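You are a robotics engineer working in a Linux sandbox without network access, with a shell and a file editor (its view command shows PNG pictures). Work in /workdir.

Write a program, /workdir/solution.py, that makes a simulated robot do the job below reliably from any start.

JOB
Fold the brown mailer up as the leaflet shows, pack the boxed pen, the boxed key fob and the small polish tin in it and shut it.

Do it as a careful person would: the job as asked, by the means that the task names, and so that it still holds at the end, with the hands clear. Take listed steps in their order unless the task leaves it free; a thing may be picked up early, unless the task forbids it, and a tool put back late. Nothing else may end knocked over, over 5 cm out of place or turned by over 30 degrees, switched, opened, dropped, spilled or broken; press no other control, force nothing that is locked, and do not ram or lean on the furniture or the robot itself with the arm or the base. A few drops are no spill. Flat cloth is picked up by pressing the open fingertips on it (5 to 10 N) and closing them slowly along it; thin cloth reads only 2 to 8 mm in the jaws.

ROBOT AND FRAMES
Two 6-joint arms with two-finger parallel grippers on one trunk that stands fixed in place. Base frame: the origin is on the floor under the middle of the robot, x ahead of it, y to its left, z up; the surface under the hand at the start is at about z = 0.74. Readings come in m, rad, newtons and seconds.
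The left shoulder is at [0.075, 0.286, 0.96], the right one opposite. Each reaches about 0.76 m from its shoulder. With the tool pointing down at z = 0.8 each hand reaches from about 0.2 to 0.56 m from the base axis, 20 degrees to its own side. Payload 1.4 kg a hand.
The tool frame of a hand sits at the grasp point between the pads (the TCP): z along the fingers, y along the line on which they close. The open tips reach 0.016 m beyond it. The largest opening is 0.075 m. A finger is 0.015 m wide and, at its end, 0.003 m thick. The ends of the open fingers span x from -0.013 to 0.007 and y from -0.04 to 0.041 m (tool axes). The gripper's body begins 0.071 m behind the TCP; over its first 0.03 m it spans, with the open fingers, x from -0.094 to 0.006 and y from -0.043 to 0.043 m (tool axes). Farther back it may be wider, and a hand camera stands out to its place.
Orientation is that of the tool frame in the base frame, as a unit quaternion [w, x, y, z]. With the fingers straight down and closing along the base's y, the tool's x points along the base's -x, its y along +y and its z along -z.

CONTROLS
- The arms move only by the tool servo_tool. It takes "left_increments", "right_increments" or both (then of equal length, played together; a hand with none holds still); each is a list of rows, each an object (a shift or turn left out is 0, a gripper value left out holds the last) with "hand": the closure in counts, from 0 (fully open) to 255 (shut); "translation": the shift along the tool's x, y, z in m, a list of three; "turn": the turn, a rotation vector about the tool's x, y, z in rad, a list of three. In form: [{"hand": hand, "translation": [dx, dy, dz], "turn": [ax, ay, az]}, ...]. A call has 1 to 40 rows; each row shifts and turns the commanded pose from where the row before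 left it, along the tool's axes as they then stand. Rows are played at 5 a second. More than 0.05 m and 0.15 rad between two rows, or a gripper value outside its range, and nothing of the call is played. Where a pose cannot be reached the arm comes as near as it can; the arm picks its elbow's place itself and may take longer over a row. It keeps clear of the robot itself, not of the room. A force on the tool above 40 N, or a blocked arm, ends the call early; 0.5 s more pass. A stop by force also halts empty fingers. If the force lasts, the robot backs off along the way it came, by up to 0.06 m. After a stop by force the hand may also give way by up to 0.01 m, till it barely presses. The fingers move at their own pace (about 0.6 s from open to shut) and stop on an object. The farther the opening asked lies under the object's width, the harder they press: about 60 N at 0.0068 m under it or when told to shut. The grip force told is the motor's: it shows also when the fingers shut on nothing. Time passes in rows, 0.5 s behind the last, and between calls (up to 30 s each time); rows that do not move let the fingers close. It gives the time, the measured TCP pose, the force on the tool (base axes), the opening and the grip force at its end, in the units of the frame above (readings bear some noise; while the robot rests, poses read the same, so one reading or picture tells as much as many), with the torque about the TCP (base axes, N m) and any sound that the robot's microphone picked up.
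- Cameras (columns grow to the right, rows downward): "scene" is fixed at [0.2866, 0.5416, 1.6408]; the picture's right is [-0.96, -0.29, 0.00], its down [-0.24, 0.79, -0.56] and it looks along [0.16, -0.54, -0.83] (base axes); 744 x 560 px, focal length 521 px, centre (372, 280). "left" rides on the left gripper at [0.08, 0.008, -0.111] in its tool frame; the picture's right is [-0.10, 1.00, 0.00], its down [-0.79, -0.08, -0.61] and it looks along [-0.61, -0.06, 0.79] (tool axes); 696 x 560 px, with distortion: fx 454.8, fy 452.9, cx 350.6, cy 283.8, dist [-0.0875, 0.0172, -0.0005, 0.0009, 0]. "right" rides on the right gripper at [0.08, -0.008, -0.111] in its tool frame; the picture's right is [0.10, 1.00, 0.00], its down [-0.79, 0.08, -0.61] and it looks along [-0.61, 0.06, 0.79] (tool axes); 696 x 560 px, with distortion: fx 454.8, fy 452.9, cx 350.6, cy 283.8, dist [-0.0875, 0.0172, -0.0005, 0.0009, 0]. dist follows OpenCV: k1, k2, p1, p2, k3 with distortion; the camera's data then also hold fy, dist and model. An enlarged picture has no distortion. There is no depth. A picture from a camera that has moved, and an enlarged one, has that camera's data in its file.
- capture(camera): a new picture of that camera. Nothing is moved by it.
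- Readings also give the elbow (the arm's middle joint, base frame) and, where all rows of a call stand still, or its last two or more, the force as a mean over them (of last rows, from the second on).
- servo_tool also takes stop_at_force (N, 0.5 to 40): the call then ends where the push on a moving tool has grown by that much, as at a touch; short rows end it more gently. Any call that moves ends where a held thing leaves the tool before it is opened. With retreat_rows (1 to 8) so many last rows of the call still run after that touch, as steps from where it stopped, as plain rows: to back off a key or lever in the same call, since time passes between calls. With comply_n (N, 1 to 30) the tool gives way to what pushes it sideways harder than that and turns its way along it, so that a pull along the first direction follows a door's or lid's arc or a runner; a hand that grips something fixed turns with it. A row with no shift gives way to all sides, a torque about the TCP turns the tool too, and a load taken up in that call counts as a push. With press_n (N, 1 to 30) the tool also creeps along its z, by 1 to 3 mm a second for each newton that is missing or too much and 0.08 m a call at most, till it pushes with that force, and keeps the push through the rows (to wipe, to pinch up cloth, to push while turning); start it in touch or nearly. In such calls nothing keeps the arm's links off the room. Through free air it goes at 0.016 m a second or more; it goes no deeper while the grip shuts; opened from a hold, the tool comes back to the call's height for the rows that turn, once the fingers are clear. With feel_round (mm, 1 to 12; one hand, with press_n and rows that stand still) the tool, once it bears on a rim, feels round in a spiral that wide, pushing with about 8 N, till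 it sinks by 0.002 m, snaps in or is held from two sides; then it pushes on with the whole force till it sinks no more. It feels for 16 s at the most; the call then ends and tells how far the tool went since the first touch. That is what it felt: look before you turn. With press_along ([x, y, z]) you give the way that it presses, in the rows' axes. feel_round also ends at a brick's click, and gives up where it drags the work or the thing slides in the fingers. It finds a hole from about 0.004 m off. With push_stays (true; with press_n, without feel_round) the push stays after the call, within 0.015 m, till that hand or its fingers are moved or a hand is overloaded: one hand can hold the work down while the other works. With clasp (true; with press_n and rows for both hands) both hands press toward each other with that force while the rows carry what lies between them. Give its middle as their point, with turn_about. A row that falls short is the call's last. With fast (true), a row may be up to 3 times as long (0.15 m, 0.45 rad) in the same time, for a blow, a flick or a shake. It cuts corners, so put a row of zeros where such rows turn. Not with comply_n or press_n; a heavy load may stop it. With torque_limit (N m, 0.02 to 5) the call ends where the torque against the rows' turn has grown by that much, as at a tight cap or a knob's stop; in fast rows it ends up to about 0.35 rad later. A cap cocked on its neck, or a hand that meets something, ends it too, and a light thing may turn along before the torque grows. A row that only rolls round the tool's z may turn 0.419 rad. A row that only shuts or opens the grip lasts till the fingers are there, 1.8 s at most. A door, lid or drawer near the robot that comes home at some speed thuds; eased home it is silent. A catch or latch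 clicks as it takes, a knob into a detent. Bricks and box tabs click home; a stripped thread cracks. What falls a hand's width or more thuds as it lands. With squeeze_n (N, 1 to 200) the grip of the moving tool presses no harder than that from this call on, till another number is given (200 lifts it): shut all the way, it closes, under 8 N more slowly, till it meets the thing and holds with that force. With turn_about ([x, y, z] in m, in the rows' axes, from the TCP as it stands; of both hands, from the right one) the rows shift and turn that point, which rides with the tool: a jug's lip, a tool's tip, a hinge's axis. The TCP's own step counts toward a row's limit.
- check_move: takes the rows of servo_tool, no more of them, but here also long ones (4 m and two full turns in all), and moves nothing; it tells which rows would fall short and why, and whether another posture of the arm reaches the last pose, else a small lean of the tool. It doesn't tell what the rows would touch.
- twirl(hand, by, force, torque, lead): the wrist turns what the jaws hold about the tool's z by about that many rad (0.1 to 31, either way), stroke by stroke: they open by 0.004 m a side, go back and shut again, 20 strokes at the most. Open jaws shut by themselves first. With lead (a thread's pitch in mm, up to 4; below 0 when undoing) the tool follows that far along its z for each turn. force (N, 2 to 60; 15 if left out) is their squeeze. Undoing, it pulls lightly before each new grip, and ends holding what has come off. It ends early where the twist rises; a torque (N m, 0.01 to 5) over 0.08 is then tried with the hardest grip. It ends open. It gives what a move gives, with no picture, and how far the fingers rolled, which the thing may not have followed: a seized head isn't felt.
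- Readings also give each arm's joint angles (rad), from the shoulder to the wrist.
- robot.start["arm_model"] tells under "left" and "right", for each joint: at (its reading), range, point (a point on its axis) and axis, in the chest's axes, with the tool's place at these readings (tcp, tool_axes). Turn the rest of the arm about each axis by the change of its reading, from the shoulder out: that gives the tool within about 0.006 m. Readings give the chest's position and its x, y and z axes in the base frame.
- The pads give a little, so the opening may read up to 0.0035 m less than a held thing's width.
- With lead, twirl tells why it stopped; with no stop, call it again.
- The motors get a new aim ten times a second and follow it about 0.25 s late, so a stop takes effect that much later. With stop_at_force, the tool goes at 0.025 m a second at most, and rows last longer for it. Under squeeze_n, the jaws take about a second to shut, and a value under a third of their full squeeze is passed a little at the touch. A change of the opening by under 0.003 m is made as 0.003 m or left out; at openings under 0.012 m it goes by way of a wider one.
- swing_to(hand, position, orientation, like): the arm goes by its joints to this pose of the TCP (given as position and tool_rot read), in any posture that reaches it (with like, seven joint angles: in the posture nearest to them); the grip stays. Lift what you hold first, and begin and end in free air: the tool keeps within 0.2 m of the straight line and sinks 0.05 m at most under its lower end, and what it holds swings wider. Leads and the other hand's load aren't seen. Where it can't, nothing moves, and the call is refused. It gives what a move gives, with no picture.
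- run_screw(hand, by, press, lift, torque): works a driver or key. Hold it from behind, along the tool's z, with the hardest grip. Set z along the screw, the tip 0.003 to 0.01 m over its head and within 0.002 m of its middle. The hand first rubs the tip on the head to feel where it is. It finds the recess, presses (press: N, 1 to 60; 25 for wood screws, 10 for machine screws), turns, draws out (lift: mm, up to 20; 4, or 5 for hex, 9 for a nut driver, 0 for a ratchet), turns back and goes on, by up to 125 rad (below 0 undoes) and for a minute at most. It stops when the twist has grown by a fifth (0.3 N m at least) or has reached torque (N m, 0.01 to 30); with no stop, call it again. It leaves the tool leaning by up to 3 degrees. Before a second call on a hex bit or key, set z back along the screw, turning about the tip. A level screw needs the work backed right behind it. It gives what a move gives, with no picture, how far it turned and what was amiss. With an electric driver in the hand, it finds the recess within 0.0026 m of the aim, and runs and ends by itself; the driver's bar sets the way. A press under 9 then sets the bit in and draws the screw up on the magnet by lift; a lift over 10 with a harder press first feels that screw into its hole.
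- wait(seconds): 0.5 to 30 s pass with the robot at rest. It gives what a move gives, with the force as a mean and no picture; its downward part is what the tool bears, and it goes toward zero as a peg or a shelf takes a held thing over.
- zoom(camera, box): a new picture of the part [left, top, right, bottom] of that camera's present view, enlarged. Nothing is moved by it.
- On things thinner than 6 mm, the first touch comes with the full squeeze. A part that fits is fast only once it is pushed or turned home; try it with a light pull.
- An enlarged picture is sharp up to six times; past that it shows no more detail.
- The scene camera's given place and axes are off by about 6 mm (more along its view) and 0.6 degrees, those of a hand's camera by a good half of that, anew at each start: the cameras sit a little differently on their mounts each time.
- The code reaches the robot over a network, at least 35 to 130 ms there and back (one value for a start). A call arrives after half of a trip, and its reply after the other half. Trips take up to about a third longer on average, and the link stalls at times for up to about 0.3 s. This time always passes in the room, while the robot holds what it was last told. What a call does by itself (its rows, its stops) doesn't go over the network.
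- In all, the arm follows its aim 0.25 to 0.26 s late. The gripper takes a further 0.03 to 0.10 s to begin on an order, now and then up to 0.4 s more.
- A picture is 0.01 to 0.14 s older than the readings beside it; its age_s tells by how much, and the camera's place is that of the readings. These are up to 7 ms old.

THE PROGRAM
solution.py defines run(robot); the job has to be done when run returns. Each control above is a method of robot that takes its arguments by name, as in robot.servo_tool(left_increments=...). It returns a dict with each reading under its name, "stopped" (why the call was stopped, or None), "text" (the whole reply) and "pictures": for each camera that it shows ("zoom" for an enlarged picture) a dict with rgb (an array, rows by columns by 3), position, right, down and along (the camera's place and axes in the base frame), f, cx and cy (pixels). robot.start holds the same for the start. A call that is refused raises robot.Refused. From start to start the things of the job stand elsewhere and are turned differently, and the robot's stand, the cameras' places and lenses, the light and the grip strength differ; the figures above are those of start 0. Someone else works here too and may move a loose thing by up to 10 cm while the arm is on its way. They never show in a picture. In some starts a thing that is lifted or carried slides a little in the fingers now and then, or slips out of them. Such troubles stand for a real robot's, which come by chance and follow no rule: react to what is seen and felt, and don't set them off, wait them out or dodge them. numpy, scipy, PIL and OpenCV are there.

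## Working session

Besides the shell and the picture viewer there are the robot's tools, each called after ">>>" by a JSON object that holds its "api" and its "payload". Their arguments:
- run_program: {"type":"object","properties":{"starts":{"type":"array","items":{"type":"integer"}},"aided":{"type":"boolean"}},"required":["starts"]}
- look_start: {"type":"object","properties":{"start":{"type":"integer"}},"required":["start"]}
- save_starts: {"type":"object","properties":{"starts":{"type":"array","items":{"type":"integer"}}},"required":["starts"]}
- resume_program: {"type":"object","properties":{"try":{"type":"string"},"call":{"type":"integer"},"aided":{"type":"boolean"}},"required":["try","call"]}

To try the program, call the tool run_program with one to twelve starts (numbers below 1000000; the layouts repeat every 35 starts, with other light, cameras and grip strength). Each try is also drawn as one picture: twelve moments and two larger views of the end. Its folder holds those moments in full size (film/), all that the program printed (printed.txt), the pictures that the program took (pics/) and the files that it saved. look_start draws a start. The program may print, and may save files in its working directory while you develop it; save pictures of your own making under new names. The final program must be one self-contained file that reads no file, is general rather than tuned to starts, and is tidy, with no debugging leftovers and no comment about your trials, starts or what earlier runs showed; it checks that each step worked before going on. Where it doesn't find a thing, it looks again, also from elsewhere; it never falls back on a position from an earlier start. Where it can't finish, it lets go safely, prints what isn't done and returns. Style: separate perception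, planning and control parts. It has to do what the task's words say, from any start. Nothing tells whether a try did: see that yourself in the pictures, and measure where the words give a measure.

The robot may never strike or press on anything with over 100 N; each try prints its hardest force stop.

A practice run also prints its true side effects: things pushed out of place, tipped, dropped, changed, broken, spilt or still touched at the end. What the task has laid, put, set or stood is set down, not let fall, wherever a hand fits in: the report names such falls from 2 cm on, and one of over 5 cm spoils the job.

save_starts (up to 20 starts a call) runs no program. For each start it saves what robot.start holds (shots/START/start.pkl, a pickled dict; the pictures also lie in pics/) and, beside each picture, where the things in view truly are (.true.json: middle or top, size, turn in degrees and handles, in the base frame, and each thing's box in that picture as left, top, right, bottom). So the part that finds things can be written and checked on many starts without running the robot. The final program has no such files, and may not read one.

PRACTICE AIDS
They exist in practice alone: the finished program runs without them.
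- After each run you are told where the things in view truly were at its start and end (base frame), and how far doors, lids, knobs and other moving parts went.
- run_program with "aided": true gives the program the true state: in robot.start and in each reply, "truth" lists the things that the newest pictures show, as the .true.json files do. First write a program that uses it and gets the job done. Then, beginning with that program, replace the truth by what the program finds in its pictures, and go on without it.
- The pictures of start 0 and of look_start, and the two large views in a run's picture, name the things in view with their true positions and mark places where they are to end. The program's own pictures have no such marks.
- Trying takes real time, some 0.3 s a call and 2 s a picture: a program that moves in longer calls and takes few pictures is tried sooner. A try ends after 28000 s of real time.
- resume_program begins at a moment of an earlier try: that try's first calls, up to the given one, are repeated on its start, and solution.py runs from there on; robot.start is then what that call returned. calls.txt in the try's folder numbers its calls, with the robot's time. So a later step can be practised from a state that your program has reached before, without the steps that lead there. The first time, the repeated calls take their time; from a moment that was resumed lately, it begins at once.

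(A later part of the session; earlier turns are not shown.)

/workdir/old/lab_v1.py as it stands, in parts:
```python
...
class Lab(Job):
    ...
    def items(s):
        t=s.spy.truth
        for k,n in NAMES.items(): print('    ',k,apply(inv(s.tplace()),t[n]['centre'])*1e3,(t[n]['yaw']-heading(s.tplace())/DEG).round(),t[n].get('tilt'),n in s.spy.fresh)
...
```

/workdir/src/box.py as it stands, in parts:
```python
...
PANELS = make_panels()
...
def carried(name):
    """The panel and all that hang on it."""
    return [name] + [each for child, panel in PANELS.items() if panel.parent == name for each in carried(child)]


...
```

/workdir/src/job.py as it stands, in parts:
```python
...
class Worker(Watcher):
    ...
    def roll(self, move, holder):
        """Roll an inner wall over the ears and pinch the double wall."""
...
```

```bash
cd /workdir; cat src/plan.py; cat dev/lab.py dev/sum.sh dev/tr.py
```

```text
from box import *
# ======================================================================================================================
# Planning: what is in the way, and ways round it
# ======================================================================================================================

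STAND_FRONT, STAND_TOP = 0.176, 0.87
GOOD_ENOUGH = 0.25


class Slab:
    """A convex outline in the xy plane of a frame, from z = 0 up to a height."""

    def __init__(self, frame, sides, height):
        self.frame, self.sides, self.height = frame, sides, height

    @classmethod
    def block(cls, frame, length, width, height):
        sides = np.array([(1, 0, -length / 2), (-1, 0, -length / 2), (0, 1, -width / 2), (0, -1, -width / 2)])
        return cls(frame, sides, height)

    def distance(self, points):
        back = inv(self.frame)
        planes = np.r_[self.sides[:, :2] @ back[:2] + np.outer(self.sides[:, 2], [0, 0, 0, 1]), back[2:3]]
        values = planes[:, :3].astype(points.dtype) @ points.reshape(-1, 3).T + planes[:, 3:].astype(points.dtype)
        beside, above = values[:-1].max(0), np.abs(values[-1] - self.height / 2) - self.height / 2
        outside = np.hypot(np.maximum(beside, 0), np.maximum(above, 0))
        return (outside + np.minimum(np.maximum(beside, above), 0)).reshape(points.shape[:-1])


def slab_of(name, frame):
    """An item, or the board that they lie on."""
    if name == 'board':
        return Slab.block(frame, *BOARD)
    return Slab(frame, ConvexHull(outline_of_item(name, 16 if name == 'tin' else 8)[:, :2]).equations, ITEM_HEIGHT)


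STAND = Slab.block(shift([STAND_FRONT - 0.3, 0, 0]), 0.6, 2, STAND_TOP)
TRUNK = [STAND, Slab.block(np.eye(4), 0.24, 2, 2)] + [Slab.block(shift([0, y, 0]), 0.33, 0.2, 1.06) for y in (-0.3, 0.3)]


class World:
    """What is known about the room: the arms' kinematics, the mailer, and the other things on the table."""

    def __init__(self):
        self.chains = {hand: Chain(hand) for hand in HANDS}
        self.place, self.folds, self.things = None, dict(FLAT), {}
        self.table_edge, self.attempt = STAND_FRONT, 0

    def whim(self, count):
        """Small random likings, so that what has failed is not tried again in just the same way."""
        return np.random.default_rng(self.attempt).uniform(-0.06, 0.06, count) * min(self.attempt, 2)

    def but(self, place=None, folds=(), things=()):
        """The same world with the mailer elsewhere or folded otherwise, or with more things."""
        other = copy(self)
        other.place = self.place if place is None else place
        other.folds, other.things = {**self.folds, **dict(folds)}, {**self.things, **dict(things)}
        return other

    def moved(self, place):
        """The same world with the mailer and its contents elsewhere."""
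        motion = place @ inv(self.place)
        return self.but(place, things={name: slab_of(name, motion @ self.things[name].frame) for name in self.packed()})

    def without(self, name):
        other = self.but()
        other.things.pop(name, None)
        return other

    def emptied(self):
        other = self.but()
        other.place, other.things = None, {}
        return other

    def packed(self):
        """The items that lie in the mailer."""
        middles = {name: apply(inv(self.place), slab.frame[:3, 3]) for name, slab in self.things.items() if name in ITEMS}
        return [name for name, middle in middles.items() if np.all(np.abs(middle) < [HALF_DEPTH, HALF_WIDTH, 0.04])]

    def frames(self):
        return {name: self.place @ frame for name, frame in panel_frames(self.folds).items()}

    def crease(self, name):
        """A point on a panel's crease and the axis about which it folds, in the base frame."""
        frame = self.frames()[name]
        return apply(frame, PANELS[name].hinge), turned(frame, PANELS[name].axis)

    def slabs(self):
        frames = {} if self.place is None else self.frames()
        return {**self.things, **{name: Slab(frame, PANELS[name].sides, CARD) for name, frame in frames.items()}}

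    def clearance(self, spheres, touch=(), reach=0.02):
        """Least distance of arms from the room; the fingers may touch the named things as far up as reach."""
        spheres = spheres.astype(np.float32)
        spared = np.where(DEPTHS > TIP - reach, 1, 0).astype(np.float32)
        nearest = spheres[..., 2] - TABLE + (spared if 'table' in touch else 0)
        nearest = np.minimum(nearest, np.min([slab.distance(spheres) for slab in TRUNK], 0) + (DEPTHS < -0.5))
        for name, slab in self.slabs().items():
            nearest = np.minimum(nearest, slab.distance(spheres) + (spared if name in touch else 0))
        return (nearest - RADII).min(-1)


def rocked(world, angle):
    """The world with the blank tipped back on its back crease."""
    point, axis = world.crease('back wall')
    return world.but(about(point, axis, -angle * DEG) @ world.place)


def rocking_of(world):
    return np.arcsin(-world.place[2, 0]) / DEG


def levelled(world):
    return rocked(world, -rocking_of(world))


def displacement(first, second):
    """How far the side walls' ends move between two places of the mailer."""
    return max(gap(first @ shift(Y * y), second @ shift(Y * y))[0] for y in (-0.15, 0.15))


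def apart(spheres, others):
    """Least distance of arms from the postures of the other arm, less an allowance for their bulk."""
    bulky = (RADII > 0.005) | (DEPTHS > 0.013)
    ours, theirs = spheres[..., bulky, :].astype(np.float32), others[..., bulky, :].reshape(-1, 3).astype(np.float32)
    squares = (ours ** 2).sum(-1)[..., None] + (theirs ** 2).sum(-1) - 2 * ours @ theirs.T
    sizes = (RADII + BULK)[bulky].astype(np.float32)
    return ((np.sqrt(np.maximum(squares, 0)) - np.resize(sizes, len(theirs))).min(-1) - sizes).min(-1)


def merit(clearance, margin=np.inf):
    return np.minimum(np.tanh(clearance / 0.014), np.tanh(margin / 0.2))


class Station:
    """One moment of a move, for all its candidates: tool poses, opening, the world then, and what may be touched."""

    def __init__(self, tools, width, world, *contact):
        self.tools, self.width, self.world, self.contact = tools, width, world, contact

    def spheres(self, hand, which):
        chain = self.world.chains[hand]
        return arm_spheres(chain, chain.solve(self.tools[which])[0], self.width)


def rate(hand, stations, others=None):
    """Merit of each candidate, from 1 for roomy down to 0 and less for impossible."""
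    merits = np.ones(len(stations[0].tools))
    for station in stations:
        merits = np.minimum(merits, merit(np.inf, station.world.chains[hand].solve(station.tools)[1]))
    for station in stations if len(merits) else ():
        alive, dead = np.split(np.argsort(-merits), [max(np.sum(merits > 0.1), 200)])
        spheres = station.spheres(hand, alive)
        room = station.world.clearance(spheres, *station.contact)
        room = room if others is None else np.minimum(room, apart(spheres, others))
        merits[alive], merits[dead] = np.minimum(merits[alive], merit(room)), -1
    return merits


def orientations(steepest=75, step=15, rolls=12):
    """Tool orientations spread over all that lean no farther than so many degrees from straight down."""
    directions = [-Z]
    for lean in np.arange(step, steepest + 1, step) * DEG:
        count = int(round(360 * np.sin(lean) / step))
        directions += [rot(Z, 2 * np.pi * k / count) @ rot(Y, lean) @ -Z for k in range(count)]
    return (axes(directions, unit([-1, 0.01, 0.3]))[:, None] @ rot(Z, np.arange(rolls) * 2 * np.pi / rolls)).reshape(-1, 3, 3)


def route(world, hand, start, goal, width, others, cargo=()):
    """Joint angles in small steps along a free way between two postures; cargo holds points of a carried item."""
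    chain, rng = world.chains[hand], np.random.default_rng(0)

    def room(joints):
        spheres = arm_spheres(chain, joints, width)
        least = np.minimum(world.clearance(spheres), apart(spheres, others))
        if len(cargo):
            points = (chain.tool(joints)[:, None] @ shift(cargo))[..., :3, 3]
            least = np.min([least] + [slab.distance(points).min(1) for slab in world.slabs().values()], 0)
        return least

    def steps(first, last):
        count = max(np.abs(last - first).max() / 0.05, gap(chain.tool(first), chain.tool(last))[0] / 0.012)
        return np.linspace(first, last, int(count) + 2)[1:]

    ends = np.array([start, goal])
    end_room, end_spheres = room(ends) - 0.002, arm_spheres(chain, ends, width)

    def is_free(first, last):
        joints = steps(first, last)
        travel = np.linalg.norm(arm_spheres(chain, joints, width)[:, None] - end_spheres, axis=-1).max(-1)
        return np.all(room(joints) > np.minimum((end_room + 0.12 * travel).min(-1), 0.025))

    tools = chain.tool(ends)
    backed = np.concatenate([shift(Z * up) @ tools @ shift(-Z * back) @ pose(rot(Y, lean))
                             for up in (0, 0.05, 0.12, 0.2) for back in (0, 0.04, 0.09) for lean in (0, 0.4, -0.4)])
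    backed, margins = chain.solve(backed)
    mixed = start + (goal - start) * rng.uniform(0, 1, (400, 1)) + rng.normal(0, 0.35, (400, 6)) - [0, 0.25, 0, 0, 0, 0]
    nodes = np.r_[backed[margins > 0.05], np.clip(mixed, LOWEST + 0.15, HIGHEST - 0.15)]
    nodes = np.r_[ends, nodes[(room(nodes) > 0.025) & (chain.solve(chain.tool(nodes))[1] > 0.05)][:220]]
    costs = np.linalg.norm((nodes[:, None] - nodes) * [1.5, 1.5, 1.2, 0.7, 0.7, 0.4], axis=-1) + 0.15
    checked = set()
    for _ in range(700):
        lengths, previous = dijkstra(costs, indices=0, return_predecessors=True)
        if np.isinf(lengths[1]):
            break
        way = [1]
        while way[0] != 0:
            way.insert(0, previous[way[0]])
        legs = list(zip(way, way[1:]))
        blocked = next((leg for leg in legs if leg not in checked and not is_free(*nodes[list(leg)])), None)
        if blocked is None:
            return [steps(nodes[first], nodes[last]) for first, last in legs]
        checked.update(legs[:legs.index(blocked)])
        costs[blocked] = costs[blocked[::-1]] = 0
        costs[blocked[0]] *= 1 + 0.03 * (blocked[0] > 1)
        costs[:, blocked[1]] *= 1 + 0.03 * (blocked[1] > 1)
    raise Trouble(f'no free way for the {hand} arm')


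def outline_of(world):
    """Corners of all panels in the base frame."""
    return np.concatenate([apply(frame, np.c_[PANELS[name].outline, np.zeros(len(PANELS[name].outline))])
                           for name, frame in world.frames().items()])


def backdrop(world):
    """The leaflet leans on its stand behind the blank: a sloping wall from the blank's far end on."""
    foot = [outline_of(world)[:, 0].max() + 0.025, 0, TABLE]
    return Slab.block(pose(rot(Y, -55 * DEG), foot) @ shift([0.15, 0, -0.1]), 0.3, 2, 0.1)


def rim_of(folds, spacing=0.02):
    """Points all along the panels' edges, in the mailer's frame."""
    points = []
    for name, frame in panel_frames(folds).items():
        outline = np.c_[PANELS[name].outline, np.zeros(len(PANELS[name].outline))]
        for first, last in zip(outline, np.roll(outline, -1, 0)):
            count = int(np.linalg.norm(last - first) / spacing) + 1
            points.append(apply(frame, np.linspace(first, last, count, endpoint=False)))
    return np.concatenate(points)


def room_for(world, places):
    """How far the mailer would stay from the other things, the stand and the table's edge at each of the places."""
    points = rim_of(world.folds) @ np.swapaxes(places[:, :3, :3], 1, 2) + places[:, None, :3, 3]
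    points[..., 2] = np.maximum(points[..., 2], TABLE + 0.009)
    slabs = [STAND] + [slab for name, slab in world.things.items() if name not in world.packed()]
    corners = places[:, 0, 3] - HALF_DEPTH * places[:, 0, 0] - HALF_WIDTH * np.abs(places[:, 0, 1])
    return np.min([slab.distance(points.astype(np.float32)).min(1) for slab in slabs] + [corners + 0.02 - world.table_edge], 0)


def places_between(first, last, count):
    ends = [(*place[:2, 3], heading(place)) for place in (first, last)]
    return on_table(*np.linspace(*ends, count).T)


def places_near(world, favourite):
    """Places to which the mailer can slide, those near the favourite x, y and yaw first, and well spread."""
    scale, here = np.array([0.025, 0.06, 12]), [*world.place[:2, 3], heading(world.place) / DEG]
    spots = np.column_stack(grid(np.arange(0.32, 0.51, 0.0125), np.arange(0.1, 0.35, 0.015), np.arange(-35, 61, 5)))
    costs = np.linalg.norm((spots - favourite) / scale, axis=1) + 0.15 * np.linalg.norm((spots - here) / scale, axis=1)
    spots = spots[np.argsort(costs)]
    spots = spots[room_for(world, on_table(*(spots * [1, 1, DEG]).T)) > 0.018]
    least = min(room_for(world, world.place[None])[0], 0.012) - 0.002
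    while len(spots):
        place = on_table(*spots[0] * [1, 1, DEG])
        reached = room_for(world, places_between(world.place, place, 9)).min() > least
        if reached:
            yield place
        spots = spots[np.linalg.norm((spots - spots[0]) / scale, axis=1) > (0.8 if reached else 0.5)]


def hidden(points, eye, spheres, radii=RADII):
    """For each posture, whether each of the points lies behind one of its spheres."""
    rays, centres = points - eye, spheres - eye
    along = centres @ np.swapaxes(unit(rays), -1, -2)
    across = (centres ** 2).sum(-1)[..., None] - along ** 2
    before = (along > 0) & (along < np.linalg.norm(rays, axis=-1)[..., None, :])
    return ((across < radii[:, None] ** 2) & before).any(-2)
import os;os.environ['OMP_NUM_THREADS']=os.environ['OPENBLAS_NUM_THREADS']='1'
import sys,pickle,traceback,functools,time
HERE=os.path.dirname(os.path.dirname(os.path.abspath(__file__)));sys.path.insert(0,HERE+'/src');sys.path.insert(0,HERE+'/dev')
from job import *
cv2.setNumThreads(1)
np.set_printoptions(precision=1,suppress=True,linewidth=220)
SHORT={n:''.join(w[0] for w in n.split()).upper()+('g' if 'wing' in n else '') for n in PANELS}
NAMES={'pen':'boxed pen','fob':'boxed key fob','tin':'small polish tin'}
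JOBS=[];MID={n:np.r_[(p.outline.max(0)+p.outline.min(0))/2,CARD/2] for n,p in PANELS.items()}
def show(folds): return ' '.join('%s%.0f'%(SHORT[n],a) for n,a in folds.items() if abs(a)>1.5)
def xyz(P): return '(%.3f %.3f %.1f)'%(*P[:2,3],heading(P)/DEG)
class Spy:
    "counts calls and keeps the truth and the last pictures"
    def __init__(s,robot,n=0,truth=None):
        s.robot=robot;s.n=n;s.truth=truth or {};s.start=robot.start;s.Refused=robot.Refused;s.fresh=set();s.pics={};s.note(robot.start)
    def note(s,r):
        s.clock=r.get('clock',s.__dict__.get('clock',0))
        for t in r.get('truth') or []:
            o=s.truth.get(t['name'])
            if o and 'tilt' in t and 'centre' in t and t['name'].split()[0] in('brown','boxed','small','order'):
                d=(np.array(t['centre'])-o['centre'])*1e3;a=t['yaw']-o['yaw']
                if np.abs(d).max()>3.5 or abs(a)>2.5: print('   moved',s.n,t['name'].split()[-1],d,'yaw%+.0f tilt%.0f'%(a,t['tilt']))
        for t in r.get('truth') or []: k=t['name'].replace('brown mailer ','');s.truth[k]=t;s.fresh.add(k)
    def __getattr__(s,name):
        def f(**kw):
            if name not in('capture','zoom'): s.fresh=set()
            s.n+=1;r=getattr(s.robot,name)(**kw);s.note(r);s.last=r
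            if name in('capture','zoom'): s.pics[kw['camera']]=r['pictures']['zoom' if name=='zoom' else kw['camera']]
            if name=='servo_tool' and s.__dict__.get('film'):
                os.makedirs('mine',exist_ok=True);z=s.robot.zoom(camera='scene',box=s.film);s.n+=1;cv2.imwrite('mine/%04d.jpg'%s.n,z['pictures']['zoom']['rgb'][...,::-1])
            big={h:int(np.linalg.norm(r[h+'_force'])) for h in HANDS if h+'_force' in r and np.linalg.norm(r[h+'_force'])>30}
            if big: print('   FORCE',s.n,big)
            if r.get('heard'): print('   SOUND',s.n,r.get('heard'))
            for k,v in r.items():
                if v and ('out of reach' in k or k=='stopped'): print('   !!',s.n,k,str(v)[:200])
            return r
        return f
def packed_pic(p):
    q=dict(p);q['rgb']=cv2.imencode('.jpg',np.ascontiguousarray(p['rgb'][...,::-1]),[cv2.IMWRITE_JPEG_QUALITY,98,cv2.IMWRITE_JPEG_SAMPLING_FACTOR,cv2.IMWRITE_JPEG_SAMPLING_FACTOR_444])[1];return q
def unpacked_pic(p):
    q=dict(p);q['rgb']=np.ascontiguousarray(cv2.imdecode(p['rgb'],1)[...,::-1]);return q
class Lab(Job):
    D=np.eye(4);k=0;looks=0
    @property
    def spy(s): return s.body.robot
    def __init__(s,robot):
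        super().__init__(robot);s.body.robot=Spy(robot);JOBS.append(s)
    def note(s,tag,move=None,trim=0):
        e=''
        if move is not None:
            a=s.arms[move.hand];e=s.world.place[:3,:3].T@(a.error()+trim)*1e3
            e='%s F%s k%.1f'%(e,s.world.place[:3,:3].T@a.felt(),getattr(move,'stiffer',0));t=s.spy.truth
            e+=' '+show({n:t[n]['now'] for n in PANELS if n in s.spy.fresh and (n in carried(getattr(move,'name',0) if getattr(move,'name',0) in PANELS else 'lid') or n in('front wall','back wall'))})
        print(' ',tag,s.spy.n,'%.0fs'%s.spy.clock,e)
    def record(s,tag,*cams,fit=None,state=None):
        r=dict(tag=tag,n=s.spy.n,pics={c:packed_pic(s.spy.pics[c]) for c in cams},prior=(s.world.place,dict(s.world.folds),{k:v.frame for k,v in s.world.things.items()}),tints=dict(s.tints),seen=s.seen,state=state,
               arms={h:dict(joints=a.joints,tool=a.tool,mount=a.mount,width=a.width,spheres=arm_spheres(a.chain,a.joints,a.width)) for h,a in s.arms.items()},D=s.D,scene_fix=s.scene_fix,truth={k:s.spy.truth[k] for k in s.spy.fresh})
        os.makedirs('looks',exist_ok=True);pickle.dump(r,open('looks/%04d_%s.pkl'%(s.spy.n,tag),'wb'))
        if fit:
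            F=dict(zip(HINGES,state[4:]));P=frames_of(state)[0];t=r['truth'];e=show({n:t[n]['now']+.01 for n in HINGES if n in t and abs(t[n]['now']-F[n])>4})
            print('LOOK' if tag=='look' else '  confirm',s.spy.n,'%.0fs'%s.spy.clock,'sh%.2f n%d d%.0f'%(fit.share,fit.found,1e3*displacement(P,s.world.place)),*([xyz(P),'r%.0f'%state[3],show(F),'| true',e,'| real %.0f cpu %.0f'%(time.time()-T0,time.process_time())] if tag=='look' else []))
    def find_items(s):
        super().find_items();s.save('%04d'%s.spy.n,False);print('ITEMS',*['%s %s'%(k,xyz(v.frame)) for k,v in s.world.things.items() if k!='leaflet'],s.world.packed())
    def observe(s,*a):
        super().observe(*a);s.save('%04d'%s.spy.n,False)
    def film(s,pad=.03):
        s.spy.film=[int(e) for e in s.scene.box_round(apply(inv(s.scene_fix),np.r_[s.rim()+pad,s.rim()-pad]))]
    def work(s,last=99):
        for k,step in enumerate(s.steps()):
            if k>last: return
            if k>=s.k: s.k=k;s.achieve(step)
        for h in HANDS: s.park(h)
        print('DONE')
    def save(s,name,say=True):
        spy=s.spy;s.body.robot=None;os.makedirs('ck',exist_ok=True);d={k:v for k,v in s.__dict__.items() if k!='scene'}
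        d['scene']=View.__new__(View);d['scene'].__dict__.update({k:getattr(s.scene,k) for k in('pose','focal','centre','size')})
        pickle.dump((d,spy.n,spy.truth),open(f'ck/{name}.pkl','wb'));s.body.robot=spy
        if say: print('CK',name,spy.n)
    def tell(s,goal,score,*moves):
        print('PLAN',goal,'%.2f'%score)
        for m in moves:
            if not hasattr(m,'turn') or not hasattr(m,'spot'): print('   ',type(m).__name__,m.hand,{k:np.round(getattr(m,k),3).tolist() for k in m.varied if np.size(getattr(m,k))<4});continue
            R=m.turn if isinstance(m,Clamp) else s.world.place[:3,:3].T@m.turn
            print('   ',type(m).__name__,m.hand,'%.0f'%getattr(m,'end',0),'z',R[:,2]*10,'x',R[:,0]*10,'spot',m.spot*1e3,'f%.2f'%np.linalg.norm(getattr(m,'follow',0)))
T0=time.time()
def restore(robot,path,cls=Lab):
    d,n,truth=pickle.load(open('/workdir/runs/'+path,'rb'));j=cls.__new__(cls);j.__dict__.update(d);j.body.robot=Spy(robot,n,truth);JOBS.append(j);return j
def quiet(f):
    @functools.wraps(f)
    def g(robot):
        global T0
        out=sys.stdout;sys.stdout=open('log.txt','w',buffering=1);T0=time.time();print(os.getcwd(),time.ctime())
        try: f(robot)
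        except Exception as e:
            print(''.join(traceback.format_exception(e)[-4:])[-900:]);out.write('EXC '+repr(e)[:200]+'\n')
            for j in JOBS[-1:]: j.save('fail')
        finally: print('real %.0f cpu %.0f'%(time.time()-T0,time.process_time()));sys.stdout=out
    return g
def load(path):
    d,n,truth=pickle.load(open('/workdir/runs/'+path,'rb'));j=Lab.__new__(Lab);j.__dict__.update(d);j.truth=truth;return j
def why(move,n=3,others=None):
    "the limiting item of the best candidates"
    h=move.hand;st=move.stations();ch=st[0].world.chains[h];sol=[ch.solve(s.tools) for s in st];mg=np.min([m for q,m in sol],0)
    me=rate(h,st,others);print('cands',len(mg),'reachable',(mg>.05).sum(),'ok',(me>GOOD_ENOUGH).sum())
    for k in np.argsort(-np.where(mg>.05,2+me,mg))[:n]:
        items=[]
        for i,s in enumerate(st):
            sp=s.spheres(h,k);touch,reach=s.contact+((),.02)[len(s.contact):]
            D={name:sl.distance(sp)-RADII for name,sl in s.world.slabs().items()};D['table']=sp[:,2]-TABLE-RADII;D['stand']=STAND.distance(sp)-RADII+(DEPTHS<-.5)
            for name,d in D.items():
                if name in touch: d=np.where(DEPTHS>TIP-reach,d+1,d)
                items.append((d.min(),i,name,DEPTHS[d.argmin()]))
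        R=st[-1].world.place[:3,:3].T@st[0].tools[k][:3,:3];w=min(items)
        print('  merit %.2f margin %.2f z'%(me[k],mg[k]),R[:,2]*10,'x',R[:,0]*10,'%.4f st%d %s depth %.3f'%w)
#!/bin/bash
# compact story of a run: one line per step
awk '/^PLAN/{sub(/^PLAN /,"");gsub(/ the /," ");p=p" "$0} /TROUBLE|!!|SOUND|^geo.Trouble|Error|^DONE|^ITEMS/{print substr($0,1,170)} /^LOOK/{sub(/\| real.*/,"");gsub(/ (L|R)(WT|IW|LWg|FE|BE|OW)-?[0-9] /," ");gsub(/ (L|R)(WT|IW|LWg|FE|BE|OW)-?[0-9] /," ");gsub(/ TF-?[0-9] /," ");gsub(/ n[0-9]+ /," ");gsub(/ r0 /," ");sub(/\| true *$/,"");gsub(/LFE[789][0-9] LBE[789][0-9] /,"le ");gsub(/RFE[789][0-9] RBE[789][0-9] /,"re ");sub(/^LOOK/,"");print p">"$0;p=""}' /workdir/runs/$1/log.txt
import sys,pickle,glob
sys.path.insert(0,'/workdir/dev')
from lab import *
run,lo,hi=sys.argv[1],int(sys.argv[2]),int(sys.argv[3])
for f in sorted(glob.glob(f'/workdir/runs/{run}/looks/*.pkl')):
    r=pickle.load(open(f,'rb'))
    if lo<=r['n']<=hi:
        t=r['truth'];print(r['n'],r['tag'],' '.join('%s%.1f'%(SHORT[n],t[n]['now']) for n in HINGES if n in t and (len(sys.argv)<5 or SHORT[n] in sys.argv[4:])), t.get('brown mailer',{}).get('middle'))
```

```bash
cd /workdir; sed -n 290,312p src/job.py; cat dev/ed.py; for s in 17 9 0 5 11; do echo == $s; dev/sum.sh 092_start$s | cut -c1-210 | head -42; done
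```

```text
    def sweep(self, move):
        """Follow the panel's arc in stages; returns the angle at which the finger stopped."""
        arm, angles, trim = self.arms[move.hand], [move.start], np.zeros(3)
        pace, stage_rows = (0.012, 16) if move.on_table else (0.008, 6)
        while (left := abs(move.end - angles[-1])) > 1e-6:
            angles.append(angles[-1] + move.way * min(pace / np.linalg.norm(move.lever(angles[-1])) / DEG, 6, left))
        for stage in np.array_split(angles[1:], len(angles) // stage_rows + 1):
            self.body.follow(move.hand, [shift(trim) @ move.at(move.loaded(angle)) for angle in stage],
                             [move.push(angle) for angle in stage])
            error, ahead = arm.error() + trim, move.ahead(stage[-1])
            self.note('stage %.0f' % stage[-1], move, trim)
            if isinstance(move, Hook) and error @ move.inward(stage[-1]) > 0.012 or np.linalg.norm(error) > 0.028:
                return stage[-1]
            missing = -(error @ ahead) / arm.give(ahead)
            move.stiffer = np.clip(move.stiffer + 0.7 * missing / move.resistance(stage[-1]), move.softest, 2.2)
            if isinstance(move, Push):
                trim = np.clip(trim - 0.7 * (error - ahead * (error @ ahead)), -0.008, 0.008)
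        if move.end > 100:
            self.body.settle(move.hand, 0.003, 2)
            self.note('settled', move, trim)
        return move.end

def sub(f,a,b):
    f='/workdir/'+f;s=open(f).read();assert s.count(a)>=1,(f,a);open(f,'w').write(s.replace(a,b))
def between(f,a,b,new):
    f='/workdir/'+f;s=open(f).read();i=s.index(a);k=s.index(b,i) if b else len(s);open(f,'w').write(s[:i]+new+s[k:])
== 17
> 39 109s sh0.97 d1 (0.331 0.100 20.8) r1 BW2 
ITEMS pen (0.399 -0.255 40.5) tin (0.275 -0.213 0.0) fob (0.353 -0.313 40.5) board (0.352 -0.253 40.5) []
 fold up back wall 1.23> 74 185s sh0.93 d9 (0.332 0.100 20.9) r9 FW2 BW11 L-3 
 fold up back wall 0.69> 103 252s sh0.93 d0 (0.331 0.100 20.8) BW34 
 lift front wall 0.76 drag 0.00> 127 299s sh0.95 d17 (0.411 0.141 7.8) BW31 L-2 
 lift front wall 1.21> 158 357s sh0.94 d3 (0.408 0.142 7.6) FW15 BW31 
 fold up back wall 0.34> 192 419s sh0.91 d1 (0.409 0.142 7.6) FW15 BW78 L16 RIW2 
 fold up front wall 0.51> 216 464s sh0.85 d11 (0.413 0.143 10.0) FW39 BW77 L16 
 fold up front wall 0.59> 242 510s sh0.86 d1 (0.414 0.144 10.0) FW79 BW77 L16 RFE-5 
 fold in right back ear 0.27 drag 0.00> 268 577s sh0.88 d5 (0.419 0.144 6.5) FW79 BW77 L15 RFE-5 
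 fold in right back ear 0.37> 292 628s sh0.91 d1 (0.420 0.143 6.5) FW79 BW61 L15 LIW-7 RBE78 
 fold in right front ear 0.65> 316 672s sh0.92 d5 (0.422 0.143 7.5) FW79 BW61 L14 LIW-3 RFE15 RBE78 
 fold in right front ear 0.77> 345 721s sh0.91 d0 (0.422 0.143 7.4) FW62 BW61 L15 LIW-5 re 
 fold up back wall 0.82> 371 777s sh0.92 d0 (0.422 0.143 7.4) FW62 BW66 L13 re 
 fold in left back ear 0.32> 402 842s sh0.93 d1 (0.422 0.144 7.4) FW62 BW57 L13 LBE86 re 
 fold up front wall 0.84> 426 886s sh0.93 d0 (0.422 0.144 7.4) FW75 BW57 L13 LBE85 re 
 fold in left front ear 0.58> 455 949s sh0.94 d3 (0.424 0.145 7.2) FW62 BW58 L13 le re 
 fold up back wall 0.80> 482 1002s sh0.94 d0 (0.424 0.145 7.2) FW62 BW62 L13 le re 
 fold up right wall 0.98> 508 1045s sh0.92 d0 (0.424 0.145 7.2) FW63 BW62 L13 le re 
 fold up right wall 0.72> 538 1094s sh0.93 d0 (0.424 0.145 7.3) FW62 BW62 L13 le re ROW45 
 fold up left wall 1.31> 563 1140s sh0.92 d1 (0.424 0.145 7.3) FW62 BW62 L13 le re ROW45 RWT10 
 fold up left wall 1.26> 588 1187s sh0.93 d0 (0.424 0.145 7.3) FW62 BW62 L13 le re ROW44 RWT13 
 fold up left wall 0.50> 619 1242s sh0.89 d0 (0.424 0.145 7.3) FW62 BW62 L13 le LOW45 LWT10 re ROW45 RWT10 
 fold up back wall 0.83> 644 1296s sh0.91 d1 (0.424 0.145 7.2) FW62 BW66 L14 le LOW44 LIW14 re ROW40 RWT13 
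 fold up back wall 0.88> 667 1351s sh0.89 d1 (0.425 0.145 7.3) FW62 BW70 L14 le LOW44 LIW17 re ROW40 
  TROUBLE the right inner wall is stuck 687 1391s 
 roll right inner wall over 0.19> 698 1408s sh0.88 d88 (0.405 0.226 1.1) FW62 BW69 L14 le LOW43 LIW17 re ROW51 
 fold up back wall 0.66> 722 1458s sh0.88 d0 (0.405 0.227 1.1) FW62 BW72 L15 le LOW42 LIW10 re ROW47 | true RWT10 
 fold up back wall 0.76> 746 1502s sh0.90 d1 (0.405 0.227 1.2) FW62 BW75 L15 le LOW41 LWT11 re ROW47 
  TROUBLE the arms find no way 746 1502s 
 roll right inner wall over -inf> 753 1510s sh0.91 d0 (0.405 0.227 1.2) FW62 BW76 L15 le LOW41 LWT13 re ROW47 RWT11 
  TROUBLE the arms find no way 753 1510s 
 roll right inner wall over -inf> 760 1518s sh0.90 d0 (0.405 0.227 1.1) FW62 BW76 L15 le LOW41 LWT13 re ROW47 RWT14 
  TROUBLE the arms find no way 760 1518s 
 roll right inner wall over -inf> 767 1526s sh0.91 d0 (0.405 0.227 1.2) FW62 BW76 L15 le LOW41 LWT13 re ROW46 RWT12 
geo.Trouble: could not roll the right inner wall over; the arms find no way
== 9
> 39 111s sh0.98 d0 (0.386 0.119 27.1) 
ITEMS pen (0.495 -0.331 57.0) fob (0.517 -0.260 58.5) tin (0.624 -0.333 0.0) board (0.538 -0.316 57.0) []
 fold up back wall 0.93> 70 163s sh0.97 d8 (0.387 0.120 27.2) r8 BW9 L-2 RWT-2 
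 fold up back wall 0.71> 96 220s sh0.95 d1 (0.386 0.119 27.1) BW35 
 lift front wall 1.21> 126 281s sh0.93 d62 (0.425 0.156 23.9) FW25 BW34 L-3 RIW3 
 fold up back wall 0.28 drag 0.00> 152 350s sh0.94 d25 (0.415 0.172 6.7) FW26 BW31 L-2 RFE2 
 fold up back wall 0.38> 182 404s sh0.93 d1 (0.414 0.172 6.9) FW26 BW78 L9 LIW3 
 fold up front wall 0.54> 209 459s sh0.88 d44 (0.439 0.179 -0.5) FW73 BW77 L9 RIW-3 
 fold in right back ear 0.50> 237 519s sh0.90 d0 (0.439 0.179 -0.5) FW73 BW58 L8 RBE81 
 fold in right front ear 0.67> 267 580s sh0.89 d1 (0.438 0.179 -0.5) FW56 BW57 L8 re 
 fold up back wall 0.73> 291 624s sh0.89 d1 (0.439 0.179 -0.5) FW57 BW59 L7 re 
 fold up back wall 0.77> 314 666s sh0.88 d1 (0.440 0.179 -0.4) FW56 BW60 L7 re 
 fold in left back ear -inf drag 0.00> 339 732s sh0.91 d16 (0.422 0.152 10.9) FW57 BW61 L8 re 
 fold up back wall 0.78> 362 768s sh0.90 d2 (0.423 0.153 10.9) FW56 BW62 L7 re 
 fold in left back ear 0.30> 388 812s sh0.91 d0 (0.423 0.153 10.8) FW56 BW56 L7 LBE80 re 
 fold up front wall 0.77> 411 862s sh0.92 d0 (0.423 0.153 10.9) FW70 BW55 L7 LBE81 re 
 fold in left front ear 0.55> 438 908s sh0.92 d0 (0.423 0.153 10.9) FW57 BW56 L7 le re 
 fold up back wall 0.77> 463 949s sh0.93 d1 (0.424 0.153 10.8) FW57 BW59 L7 le re 
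 fold up back wall 0.82> 487 991s sh0.93 d1 (0.424 0.154 10.7) FW57 BW62 L7 le re 
 fold up front wall 0.75> 511 1041s sh0.91 d0 (0.424 0.154 10.8) FW70 BW62 L7 le re 
 fold up right wall 0.87> 538 1087s sh0.88 d0 (0.424 0.154 10.8) FW71 BW61 L7 le re RWT13 
 fold up back wall 0.70> 561 1131s sh0.91 d1 (0.425 0.155 10.8) FW70 BW62 L7 le re RWT16 
 fold up right wall 0.57> 590 1188s sh0.91 d0 (0.424 0.155 10.8) FW69 BW63 L7 le re ROW45 RWT17 
 fold up left wall 1.31> 616 1233s sh0.90 d0 (0.425 0.155 10.7) FW69 BW63 L7 le re ROW44 RWT17 
 fold up left wall 1.32> 642 1278s sh0.91 d0 (0.425 0.155 10.7) FW69 BW63 L7 le LWT13 re ROW44 RWT16 
 fold up left wall 0.32> 670 1326s sh0.91 d0 (0.425 0.155 10.7) FW70 BW63 L7 le LOW44 LWT18 re ROW45 RWT14 
 fold up back wall 0.74> 695 1364s sh0.90 d2 (0.426 0.156 10.6) FW69 BW66 L7 le LOW41 LWT19 re ROW41 RWT18 
 fold up back wall 0.77> 719 1409s sh0.90 d1 (0.426 0.157 10.5) FW70 BW69 L8 le LOW40 LWT17 re ROW41 RWT17 
  TROUBLE the right inner wall does not go down 760 1495s 
 roll right inner wall over 0.55> 771 1515s sh0.89 d9 (0.432 0.160 11.4) FW73 BW74 L7 le LOW40 LWT12 re ROW51 RWT26 RIW69 
 fold up back wall 0.76> 794 1560s sh0.89 d2 (0.434 0.161 11.3) FW72 BW77 L9 le LOW39 LWT15 re ROW48 RWT44 RIW50 | true RIW70 
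 roll right inner wall over 0.64> 841 1644s sh0.86 d10 (0.440 0.162 12.4) FW73 BW74 L8 le LOW41 LWT12 re ROW11 RWT38 RIW61 
 fold up back wall 0.74> 862 1685s sh0.88 d6 (0.443 0.166 12.1) FW72 BW77 L9 le LOW40 LWT13 re ROW12 RWT28 RIW71 
 roll right inner wall over 0.63> 909 1765s sh0.87 d9 (0.450 0.168 12.8) FW73 BW74 L8 le LOW39 LWT14 re ROW14 RWT16 RIW84 | true RIW74 
 fold up back wall 0.71> 930 1798s sh0.89 d1 (0.450 0.168 12.9) FW73 BW77 L8 le LOW39 LWT15 re ROW13 RWT21 RIW79 
 roll right inner wall over 0.66> 975 1874s sh0.87 d7 (0.454 0.171 13.8) FW73 BW74 L8 le LOW39 LWT13 re ROW11 RWT23 RIW78 
geo.Trouble: could not roll the right inner wall over; the right inner wall does not go down
== 0
> 38 107s sh0.97 d0 (0.336 0.154 -16.8) 
ITEMS tin (0.543 -0.314 0.0) fob (0.432 -0.246 63.0) pen (0.414 -0.325 63.0) board (0.458 -0.303 63.0) []
 fold up back wall 0.27 drag 0.00> 85 193s sh0.98 d21 (0.342 0.173 -2.0)  
 fold up back wall 0.77> 112 246s sh0.95 d9 (0.343 0.174 -2.0) r8 BW10 L-3 
 fold up back wall 0.60> 139 304s sh0.96 d1 (0.342 0.173 -2.0) BW29 RIW3 
 lift front wall -inf drag 0.00> 166 363s sh0.95 d25 (0.399 0.177 3.8) BW30 
 lift front wall 0.69 drag 0.00> 193 419s sh0.95 d13 (0.403 0.176 6.8) BW30 
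 lift front wall 1.14> 224 480s sh0.94 d3 (0.401 0.174 7.4) FW10 BW30 L-2 LWT14 LIW-15 
 fold up back wall 0.38> 258 547s sh0.91 d1 (0.401 0.175 7.7) FW9 BW78 L10 LWT11 LIW-10 
 fold up front wall 0.39> 280 600s sh0.91 d7 (0.404 0.175 9.5) r1 FW7 BW77 L9 LWT12 LIW-15 
 fold up front wall 0.49> 303 654s sh0.92 d1 (0.404 0.175 9.6) FW7 BW76 L10 LWT14 LIW-18 
 fold up front wall 0.50> 326 708s sh0.84 d1 (0.405 0.175 9.7) FW45 BW76 L9 LWT13 LIW-15 
 fold up front wall 0.69> 352 754s sh0.90 d1 (0.405 0.176 9.5) FW80 BW76 L9 RFE-7 
 fold in right back ear 0.40> 381 807s sh0.93 d0 (0.406 0.176 9.5) FW80 BW58 L8 LIW-7 RBE80 
 fold in right front ear 0.66> 406 862s sh0.92 d2 (0.405 0.177 9.0) FW80 BW57 L9 LIW-10 RBE80 
 fold in right front ear 0.77> 434 922s sh0.95 d0 (0.405 0.177 9.0) FW65 BW57 L8 LIW-10 re 
 fold up back wall 0.83> 460 984s sh0.94 d0 (0.405 0.177 9.0) FW65 BW61 L8 LIW-9 re 
 fold up back wall 0.89> 486 1037s sh0.95 d0 (0.406 0.177 9.0) FW65 BW65 L8 LIW-9 re 
 fold in left back ear 0.26 drag 0.00> 512 1100s sh0.96 d13 (0.399 0.155 6.5) FW65 BW65 L8 re 
 fold in left back ear 0.36> 541 1155s sh0.95 d1 (0.400 0.156 6.4) FW65 BW56 L8 LBE82 re 
 fold in left front ear 0.29 drag 0.00> 565 1214s sh0.95 d4 (0.417 0.147 5.3) FW65 BW58 L7 LBE81 re 
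 fold in left front ear 0.39> 592 1264s sh0.94 d0 (0.417 0.148 5.3) FW63 BW58 L8 le re 
 fold up back wall 0.81> 617 1312s sh0.94 d2 (0.418 0.149 5.1) FW63 BW62 L7 le re 
 fold up right wall 1.06> 644 1353s sh0.93 d0 (0.418 0.149 5.1) FW63 BW62 L8 le re 
 fold up back wall 0.79> 670 1411s sh0.94 d1 (0.418 0.150 5.1) FW63 BW65 L8 le re 
 fold up right wall 1.02> 697 1459s sh0.94 d0 (0.418 0.150 5.1) FW63 BW65 L8 le re RIW16 | true RWT18 
 fold up right wall 0.62> 727 1511s sh0.93 d1 (0.419 0.150 5.2) FW63 BW65 L7 le re ROW44 RWT12 RIW11 | true RWT19 
 fold up left wall 1.31> 752 1553s sh0.93 d0 (0.419 0.150 5.1) FW63 BW65 L7 le re ROW44 RWT17 
 fold up left wall 1.34> 777 1595s sh0.94 d0 (0.419 0.150 5.1) FW63 BW65 L7 le re ROW44 RWT17 
 fold up left wall 1.31> 804 1639s sh0.94 d0 (0.419 0.150 5.1) FW63 BW65 L7 le LWT11 re ROW44 RWT17 
 fold up left wall 0.41> 833 1691s sh0.92 d0 (0.419 0.150 5.1) FW64 BW65 L8 le LOW43 LWT11 re ROW44 RWT19 | true LWT17 
 fold up back wall 0.81> 857 1731s sh0.93 d1 (0.419 0.151 5.0) FW63 BW67 L8 le LOW41 LWT11 re ROW40 RWT19 | true LWT17 
 fold up back wall 0.87> 881 1771s sh0.93 d0 (0.419 0.151 5.0) FW63 BW71 L8 le LOW41 LWT15 re ROW40 RWT19 
 roll right inner wall over 0.56> 935 1874s sh0.88 d9 (0.423 0.153 6.8) FW81 BW78 L7 le LOW40 LWT18 re ROW49 RWT37 RIW75 
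  TROUBLE the right inner wall is stuck 952 1904s 
 roll right inner wall over 0.60> 963 1924s sh0.91 d7 (0.426 0.156 8.1) FW81 BW78 L7 le LOW39 LWT19 re ROW51 RWT49 RIW60 | true RIW72 
  TROUBLE the right inner wall is stuck 979 1952s 
 roll right inner wall over 0.58> 990 1969s sh0.91 d4 (0.426 0.156 9.5) FW81 BW78 L6 le LOW40 LWT17 re ROW52 RWT42 RIW68 | true RWT37 RIW74 
 roll right inner wall over 0.61> 1035 2034s sh0.93 d5 (0.426 0.158 11.3) FW81 BW75 L6 le LOW39 LWT14 re ROW12 RWT36 RIW76 
geo.Trouble: could not roll the right inner wall over; the right inner wall is stuck
== 5
> 38 107s sh0.98 d1 (0.375 0.097 12.5) r1 
ITEMS pen (0.543 -0.261 66.0) fob (0.531 -0.335 66.0) tin (0.418 -0.275 0.0) board (0.502 -0.276 67.5) []
 fold up back wall 0.31> 71 168s sh0.98 d4 (0.374 0.097 12.5) r4 BW5 
 fold up back wall 0.79> 100 225s sh0.93 d0 (0.374 0.097 12.6) BW30 L-2 
 lift front wall 0.79 drag 0.00> 126 284s sh0.94 d11 (0.404 0.165 10.0) BW29 RIW3 
 lift front wall 1.16> 157 336s sh0.96 d1 (0.403 0.165 10.0) FW8 BW30 RWT-3 
 fold up back wall 0.40> 189 395s sh0.89 d1 (0.403 0.165 10.1) FW8 BW78 L9 ROW2 
 fold up front wall 0.43> 214 446s sh0.81 d2 (0.404 0.165 10.5) FW43 BW78 L10 RIW2 
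 fold up front wall 0.57> 240 501s sh0.89 d9 (0.409 0.168 9.2) FW79 BW77 L11 LIW-4 
 fold in right back ear 0.40> 268 552s sh0.93 d1 (0.409 0.167 9.2) FW79 BW60 L9 RBE81 
 fold in right front ear 0.69> 295 610s sh0.95 d0 (0.408 0.167 9.2) FW63 BW59 L10 re 
 fold up back wall 0.80> 319 660s sh0.94 d1 (0.409 0.168 9.2) FW63 BW61 L8 LIW4 re 
 fold up back wall 0.86> 343 714s sh0.95 d1 (0.409 0.169 9.1) FW63 BW64 L9 re 
 fold in left back ear 0.25 drag 0.00> 365 781s sh0.92 d7 (0.418 0.151 13.4) FW63 BW65 L8 re 
 fold in left back ear 0.42> 393 838s sh0.93 d0 (0.419 0.151 13.4) FW62 BW56 L8 LBE83 re 
 fold in left front ear 0.11 drag 0.00> 419 895s sh0.94 d14 (0.428 0.146 7.3) FW63 BW58 L9 LBE82 re 
 fold in left front ear 0.49> 446 947s sh0.94 d1 (0.428 0.147 7.3) FW63 BW58 L8 le re 
 fold up back wall 0.80> 468 988s sh0.94 d1 (0.428 0.147 7.3) FW64 BW59 L8 le re 
 fold up back wall 0.83> 490 1030s sh0.95 d2 (0.429 0.149 7.2) FW63 BW60 L8 le re 
 fold up right wall 1.06> 513 1070s sh0.96 d0 (0.429 0.149 7.3) FW64 BW60 L9 le re 
 fold up back wall 0.80> 536 1115s sh0.94 d1 (0.429 0.150 7.2) FW63 BW62 L8 le re 
 fold up back wall 0.83> 558 1155s sh0.94 d1 (0.430 0.150 7.1) FW64 BW63 L9 le re RWT11 
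 fold up right wall 0.73> 584 1201s sh0.94 d0 (0.430 0.150 7.2) FW64 BW62 L9 le re ROW44 RWT11 
 fold up left wall 1.29> 612 1255s sh0.94 d0 (0.430 0.150 7.1) FW64 BW63 L9 le LIW11 re ROW44 RWT10 
 fold up left wall 0.68> 641 1312s sh0.92 d0 (0.430 0.150 7.1) FW64 BW63 L9 le LOW46 LIW16 re ROW44 RWT10 
 fold up back wall 0.81> 663 1351s sh0.93 d1 (0.430 0.151 7.1) FW64 BW64 L9 le LOW43 LIW15 re ROW41 
 fold up back wall 0.84> 685 1390s sh0.93 d1 (0.430 0.152 7.1) FW64 BW65 L9 le LOW43 LIW15 re ROW41 RWT10 
 roll right inner wall over 0.55> 730 1466s sh0.89 d103 (0.391 0.243 4.0) FW62 BW65 L8 le LOW41 LIW15 re ROW50 
 fold up back wall 0.74> 752 1521s sh0.91 d1 (0.391 0.244 4.0) FW62 BW65 L9 le LOW39 re ROW48 RWT12 
 fold up back wall 0.78> 773 1558s sh0.91 d1 (0.392 0.245 3.9) FW62 BW66 L9 le LOW39 re ROW48 RWT12 
 roll right inner wall over 0.58> 819 1635s sh0.90 d111 (0.379 0.350 -4.3) FW62 BW66 L9 le LOW41 re ROW50 RWT10 
  TROUBLE the arms find no way 819 1635s 
 fold up back wall -inf> 826 1672s sh0.83 d1 (0.379 0.350 -4.2) FW62 BW66 L9 le LOW39 re ROW50 
  TROUBLE the arms find no way 826 1672s 
 fold up back wall -inf> 833 1707s sh0.78 d1 (0.379 0.350 -4.2) FW62 BW66 L8 le LOW39 re ROW50 
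> 838 1723s sh0.89 d1 (0.379 0.350 -4.2) FW62 BW66 L9 le LOW39 re ROW50 
  TROUBLE the arms find no way 838 1723s 
 roll right inner wall over -inf> 845 1758s sh0.83 d0 (0.379 0.350 -4.2) FW62 BW67 L9 le LOW38 re ROW51 RIW14 
  TROUBLE the arms find no way 845 1758s 
 fold up back wall -inf> 852 1792s sh0.82 d0 (0.379 0.350 -4.2) FW62 BW66 L9 le LOW39 re ROW51 
  TROUBLE the arms find no way 852 1792s 
 fold up back wall -inf> 859 1827s sh0.85 d0 (0.379 0.350 -4.3) FW62 BW66 L9 le LOW38 re ROW50 
== 11
> 38 100s sh0.98 d0 (0.377 0.245 -8.2) 
ITEMS pen (0.391 -0.170 64.5) fob (0.404 -0.096 67.5) tin (0.521 -0.160 0.0) board (0.436 -0.149 64.5) []
 fold up back wall -inf drag 0.00> 71 154s sh0.98 d29 (0.379 0.215 14.6) 
 fold up back wall 0.64> 98 203s sh0.97 d9 (0.379 0.215 14.6) r8 BW10 L-2 
 fold up back wall 0.64> 126 264s sh0.94 d1 (0.379 0.216 14.5) BW31 
 lift front wall 0.92 drag 0.00> 150 316s sh0.95 d8 (0.404 0.221 11.5) BW31 
 lift front wall -inf drag 0.00> 178 372s sh0.94 d7 (0.412 0.220 9.0) BW31 
 lift front wall 1.14> 208 431s sh0.92 d61 (0.430 0.270 14.6) FW16 BW31 RFE29 
 fold up back wall 0.41> 240 492s sh0.87 d1 (0.430 0.270 14.8) FW16 BW78 L10 RFE31 
 fold up front wall 0.48> 263 537s sh0.83 d0 (0.430 0.270 14.8) FW45 BW78 L10 RFE28 
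 fold up front wall 0.58> 287 586s sh0.82 d41 (0.452 0.278 8.1) FW52 BW77 L10 RFE28 
 fold up front wall 0.57> 311 634s sh0.88 d39 (0.474 0.283 1.8) FW53 BW76 L10 RFE27 
 fold up front wall 0.67> 334 678s sh0.87 d29 (0.491 0.284 -2.7) FW55 BW75 L10 RFE27 
 fold up front wall 0.61> 356 724s sh0.89 d13 (0.498 0.285 -4.7) FW56 BW75 L10 RFE27 
 fold up front wall 0.70> 378 768s sh0.91 d56 (0.530 0.284 -13.8) FW59 BW72 L10 RFE26 
geo.Trouble: could not fold up the front wall
```

```bash
cd /workdir; awk '/^LOOK 182/,/^LOOK 209/' runs/092_start9/log.txt | cut -c1-170; awk '/^LOOK 214/,/^LOOK 240/' runs/092_start5/log.txt | cut -c1-170; python3 - <<'E'
import sys;sys.path.insert(0,'src')
from box import *
def mom(p):
    o=p.outline;f=np.roll(o,-1,0);c=o[:,0]*f[:,1]-o[:,1]*f[:,0];A=c.sum()/2;return A,((o[:,0]+f[:,0])*c).sum()/6/A
b=sum(mom(p)[0]*(mom(p)[1]-.0614) for n,p in PANELS.items() if n in carried('back wall'));f=sum(mom(p)[0]*(.0614-mom(p)[1]) for n,p in PANELS.items() if n not in carried('back wall'))
print(b,f,np.degrees(np.arccos(f/b)))
E
```

```text
LOOK 182 404s sh0.93 n901 d1 (0.414 0.172 6.9) r0 FW26 BW78 L9 LFE2 LBE-2 LWT-4 LIW3 RFE2 RWT3 RIW-5 | true  | real 325 cpu 45
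PLAN fold up the front wall 0.54
    Hook left 154 z [ 4.8 -2.6 -8.4] x [ 1.3  9.7 -2.2] spot [-131.5  -75.     0. ] f0.00
    Press right 0 z [ 3.7  4.9 -7.9] x [-9.1 -0.  -4.2] spot [  20. -165.    3.] f0.00
  confirm 185 416s sh0.94 n320 d1
  in 196 437s [ 0.1 -3.2  1.6] F[-0.2  0.8  0.4] k1.0 FW26 BW78
  stage 62 197 439s [-0.1  0.6 -2.6] F[1.2 0.5 2.8] k1.0 FW59 BW78
  stage 98 198 440s [-5.2  6.3 -1.4] F[ 5.2 -1.1 -3. ] k1.0 FW83 BW77
  stage 128 199 442s [2.4 3.2 2.4] F[ 3.8 -1.  -4.3] k1.3 FW122 BW77
  stage 154 200 444s [-14.8   2.7  -1. ] F[  9.2  -2.  -10. ] k1.2 FW140 BW76 LFE-6 RFE-7
  off 202 448s [ 0.6 -2.1 -0.9] F[-1.5  1.   1.8] k1.2 FW72 BW76
LOOK 209 459s sh0.88 n841 d44 (0.439 0.179 -0.5) r0 FW73 BW77 L9 LWT-5 LIW5 RWT3 RIW-3 | true  | real 379 cpu 55
LOOK 214 446s sh0.81 n831 d2 (0.404 0.165 10.5) r0 FW43 BW78 L10 TF2 LWT2 LIW-2 RWT-2 RIW2 | true  | real 356 cpu 42
PLAN fold up the front wall 0.57
    Hook left 154 z [ 2.6  0.  -9.6] x [ 0. 10.  0.] spot [-131.5  -40.     0. ] f0.00
    Press right 0 z [ 2.2  5.7 -7.9] x [-9.6 -0.2 -2.8] spot [  20. -165.    3.] f0.00
  confirm 217 461s sh0.80 n407 d1
  in 225 477s [ 0.4 -2.9  1.8] F[ 0.5  0.1 -0.2] k1.0 FW43 BW78
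  stage 73 226 479s [ 2.6 -1.2  1.3] F[ 2.1  0.5 -0.8] k1.0 FW75 BW78
  stage 103 227 480s [-3.3  0.5  2.4] F[ 3.4  0.1 -1.4] k0.9 FW95 BW77
  stage 133 228 482s [2.1 0.1 3.2] F[ 1.9 -0.1 -1.7] k1.0 FW130 BW77
  stage 154 229 484s [-3.1 -0.6 12. ] F[ 4.   0.  -7.8] k1.1 FW140 BW77 LFE-4 RFE-5
  settled 231 485s [-0.2 -0.6  7.6] F[  7.4  -0.6 -15.7] k2.2 FW145 BW77 LFE-16 RFE-16
  off 233 489s [ 0.3 -2.2 -0.2] F[-0.3 -0.4  2.4] k2.2 FW78 BW77 LFE-5 RFE-5
LOOK 240 501s sh0.89 n977 d9 (0.409 0.168 9.2) r0 FW79 BW77 L11 LFE-5 LOW2 LWT3 LIW-4 RFE-5 ROW2 | true  | real 407 cpu 50
0.007342151081649413 0.006946580334199167 18.893284686770343
```

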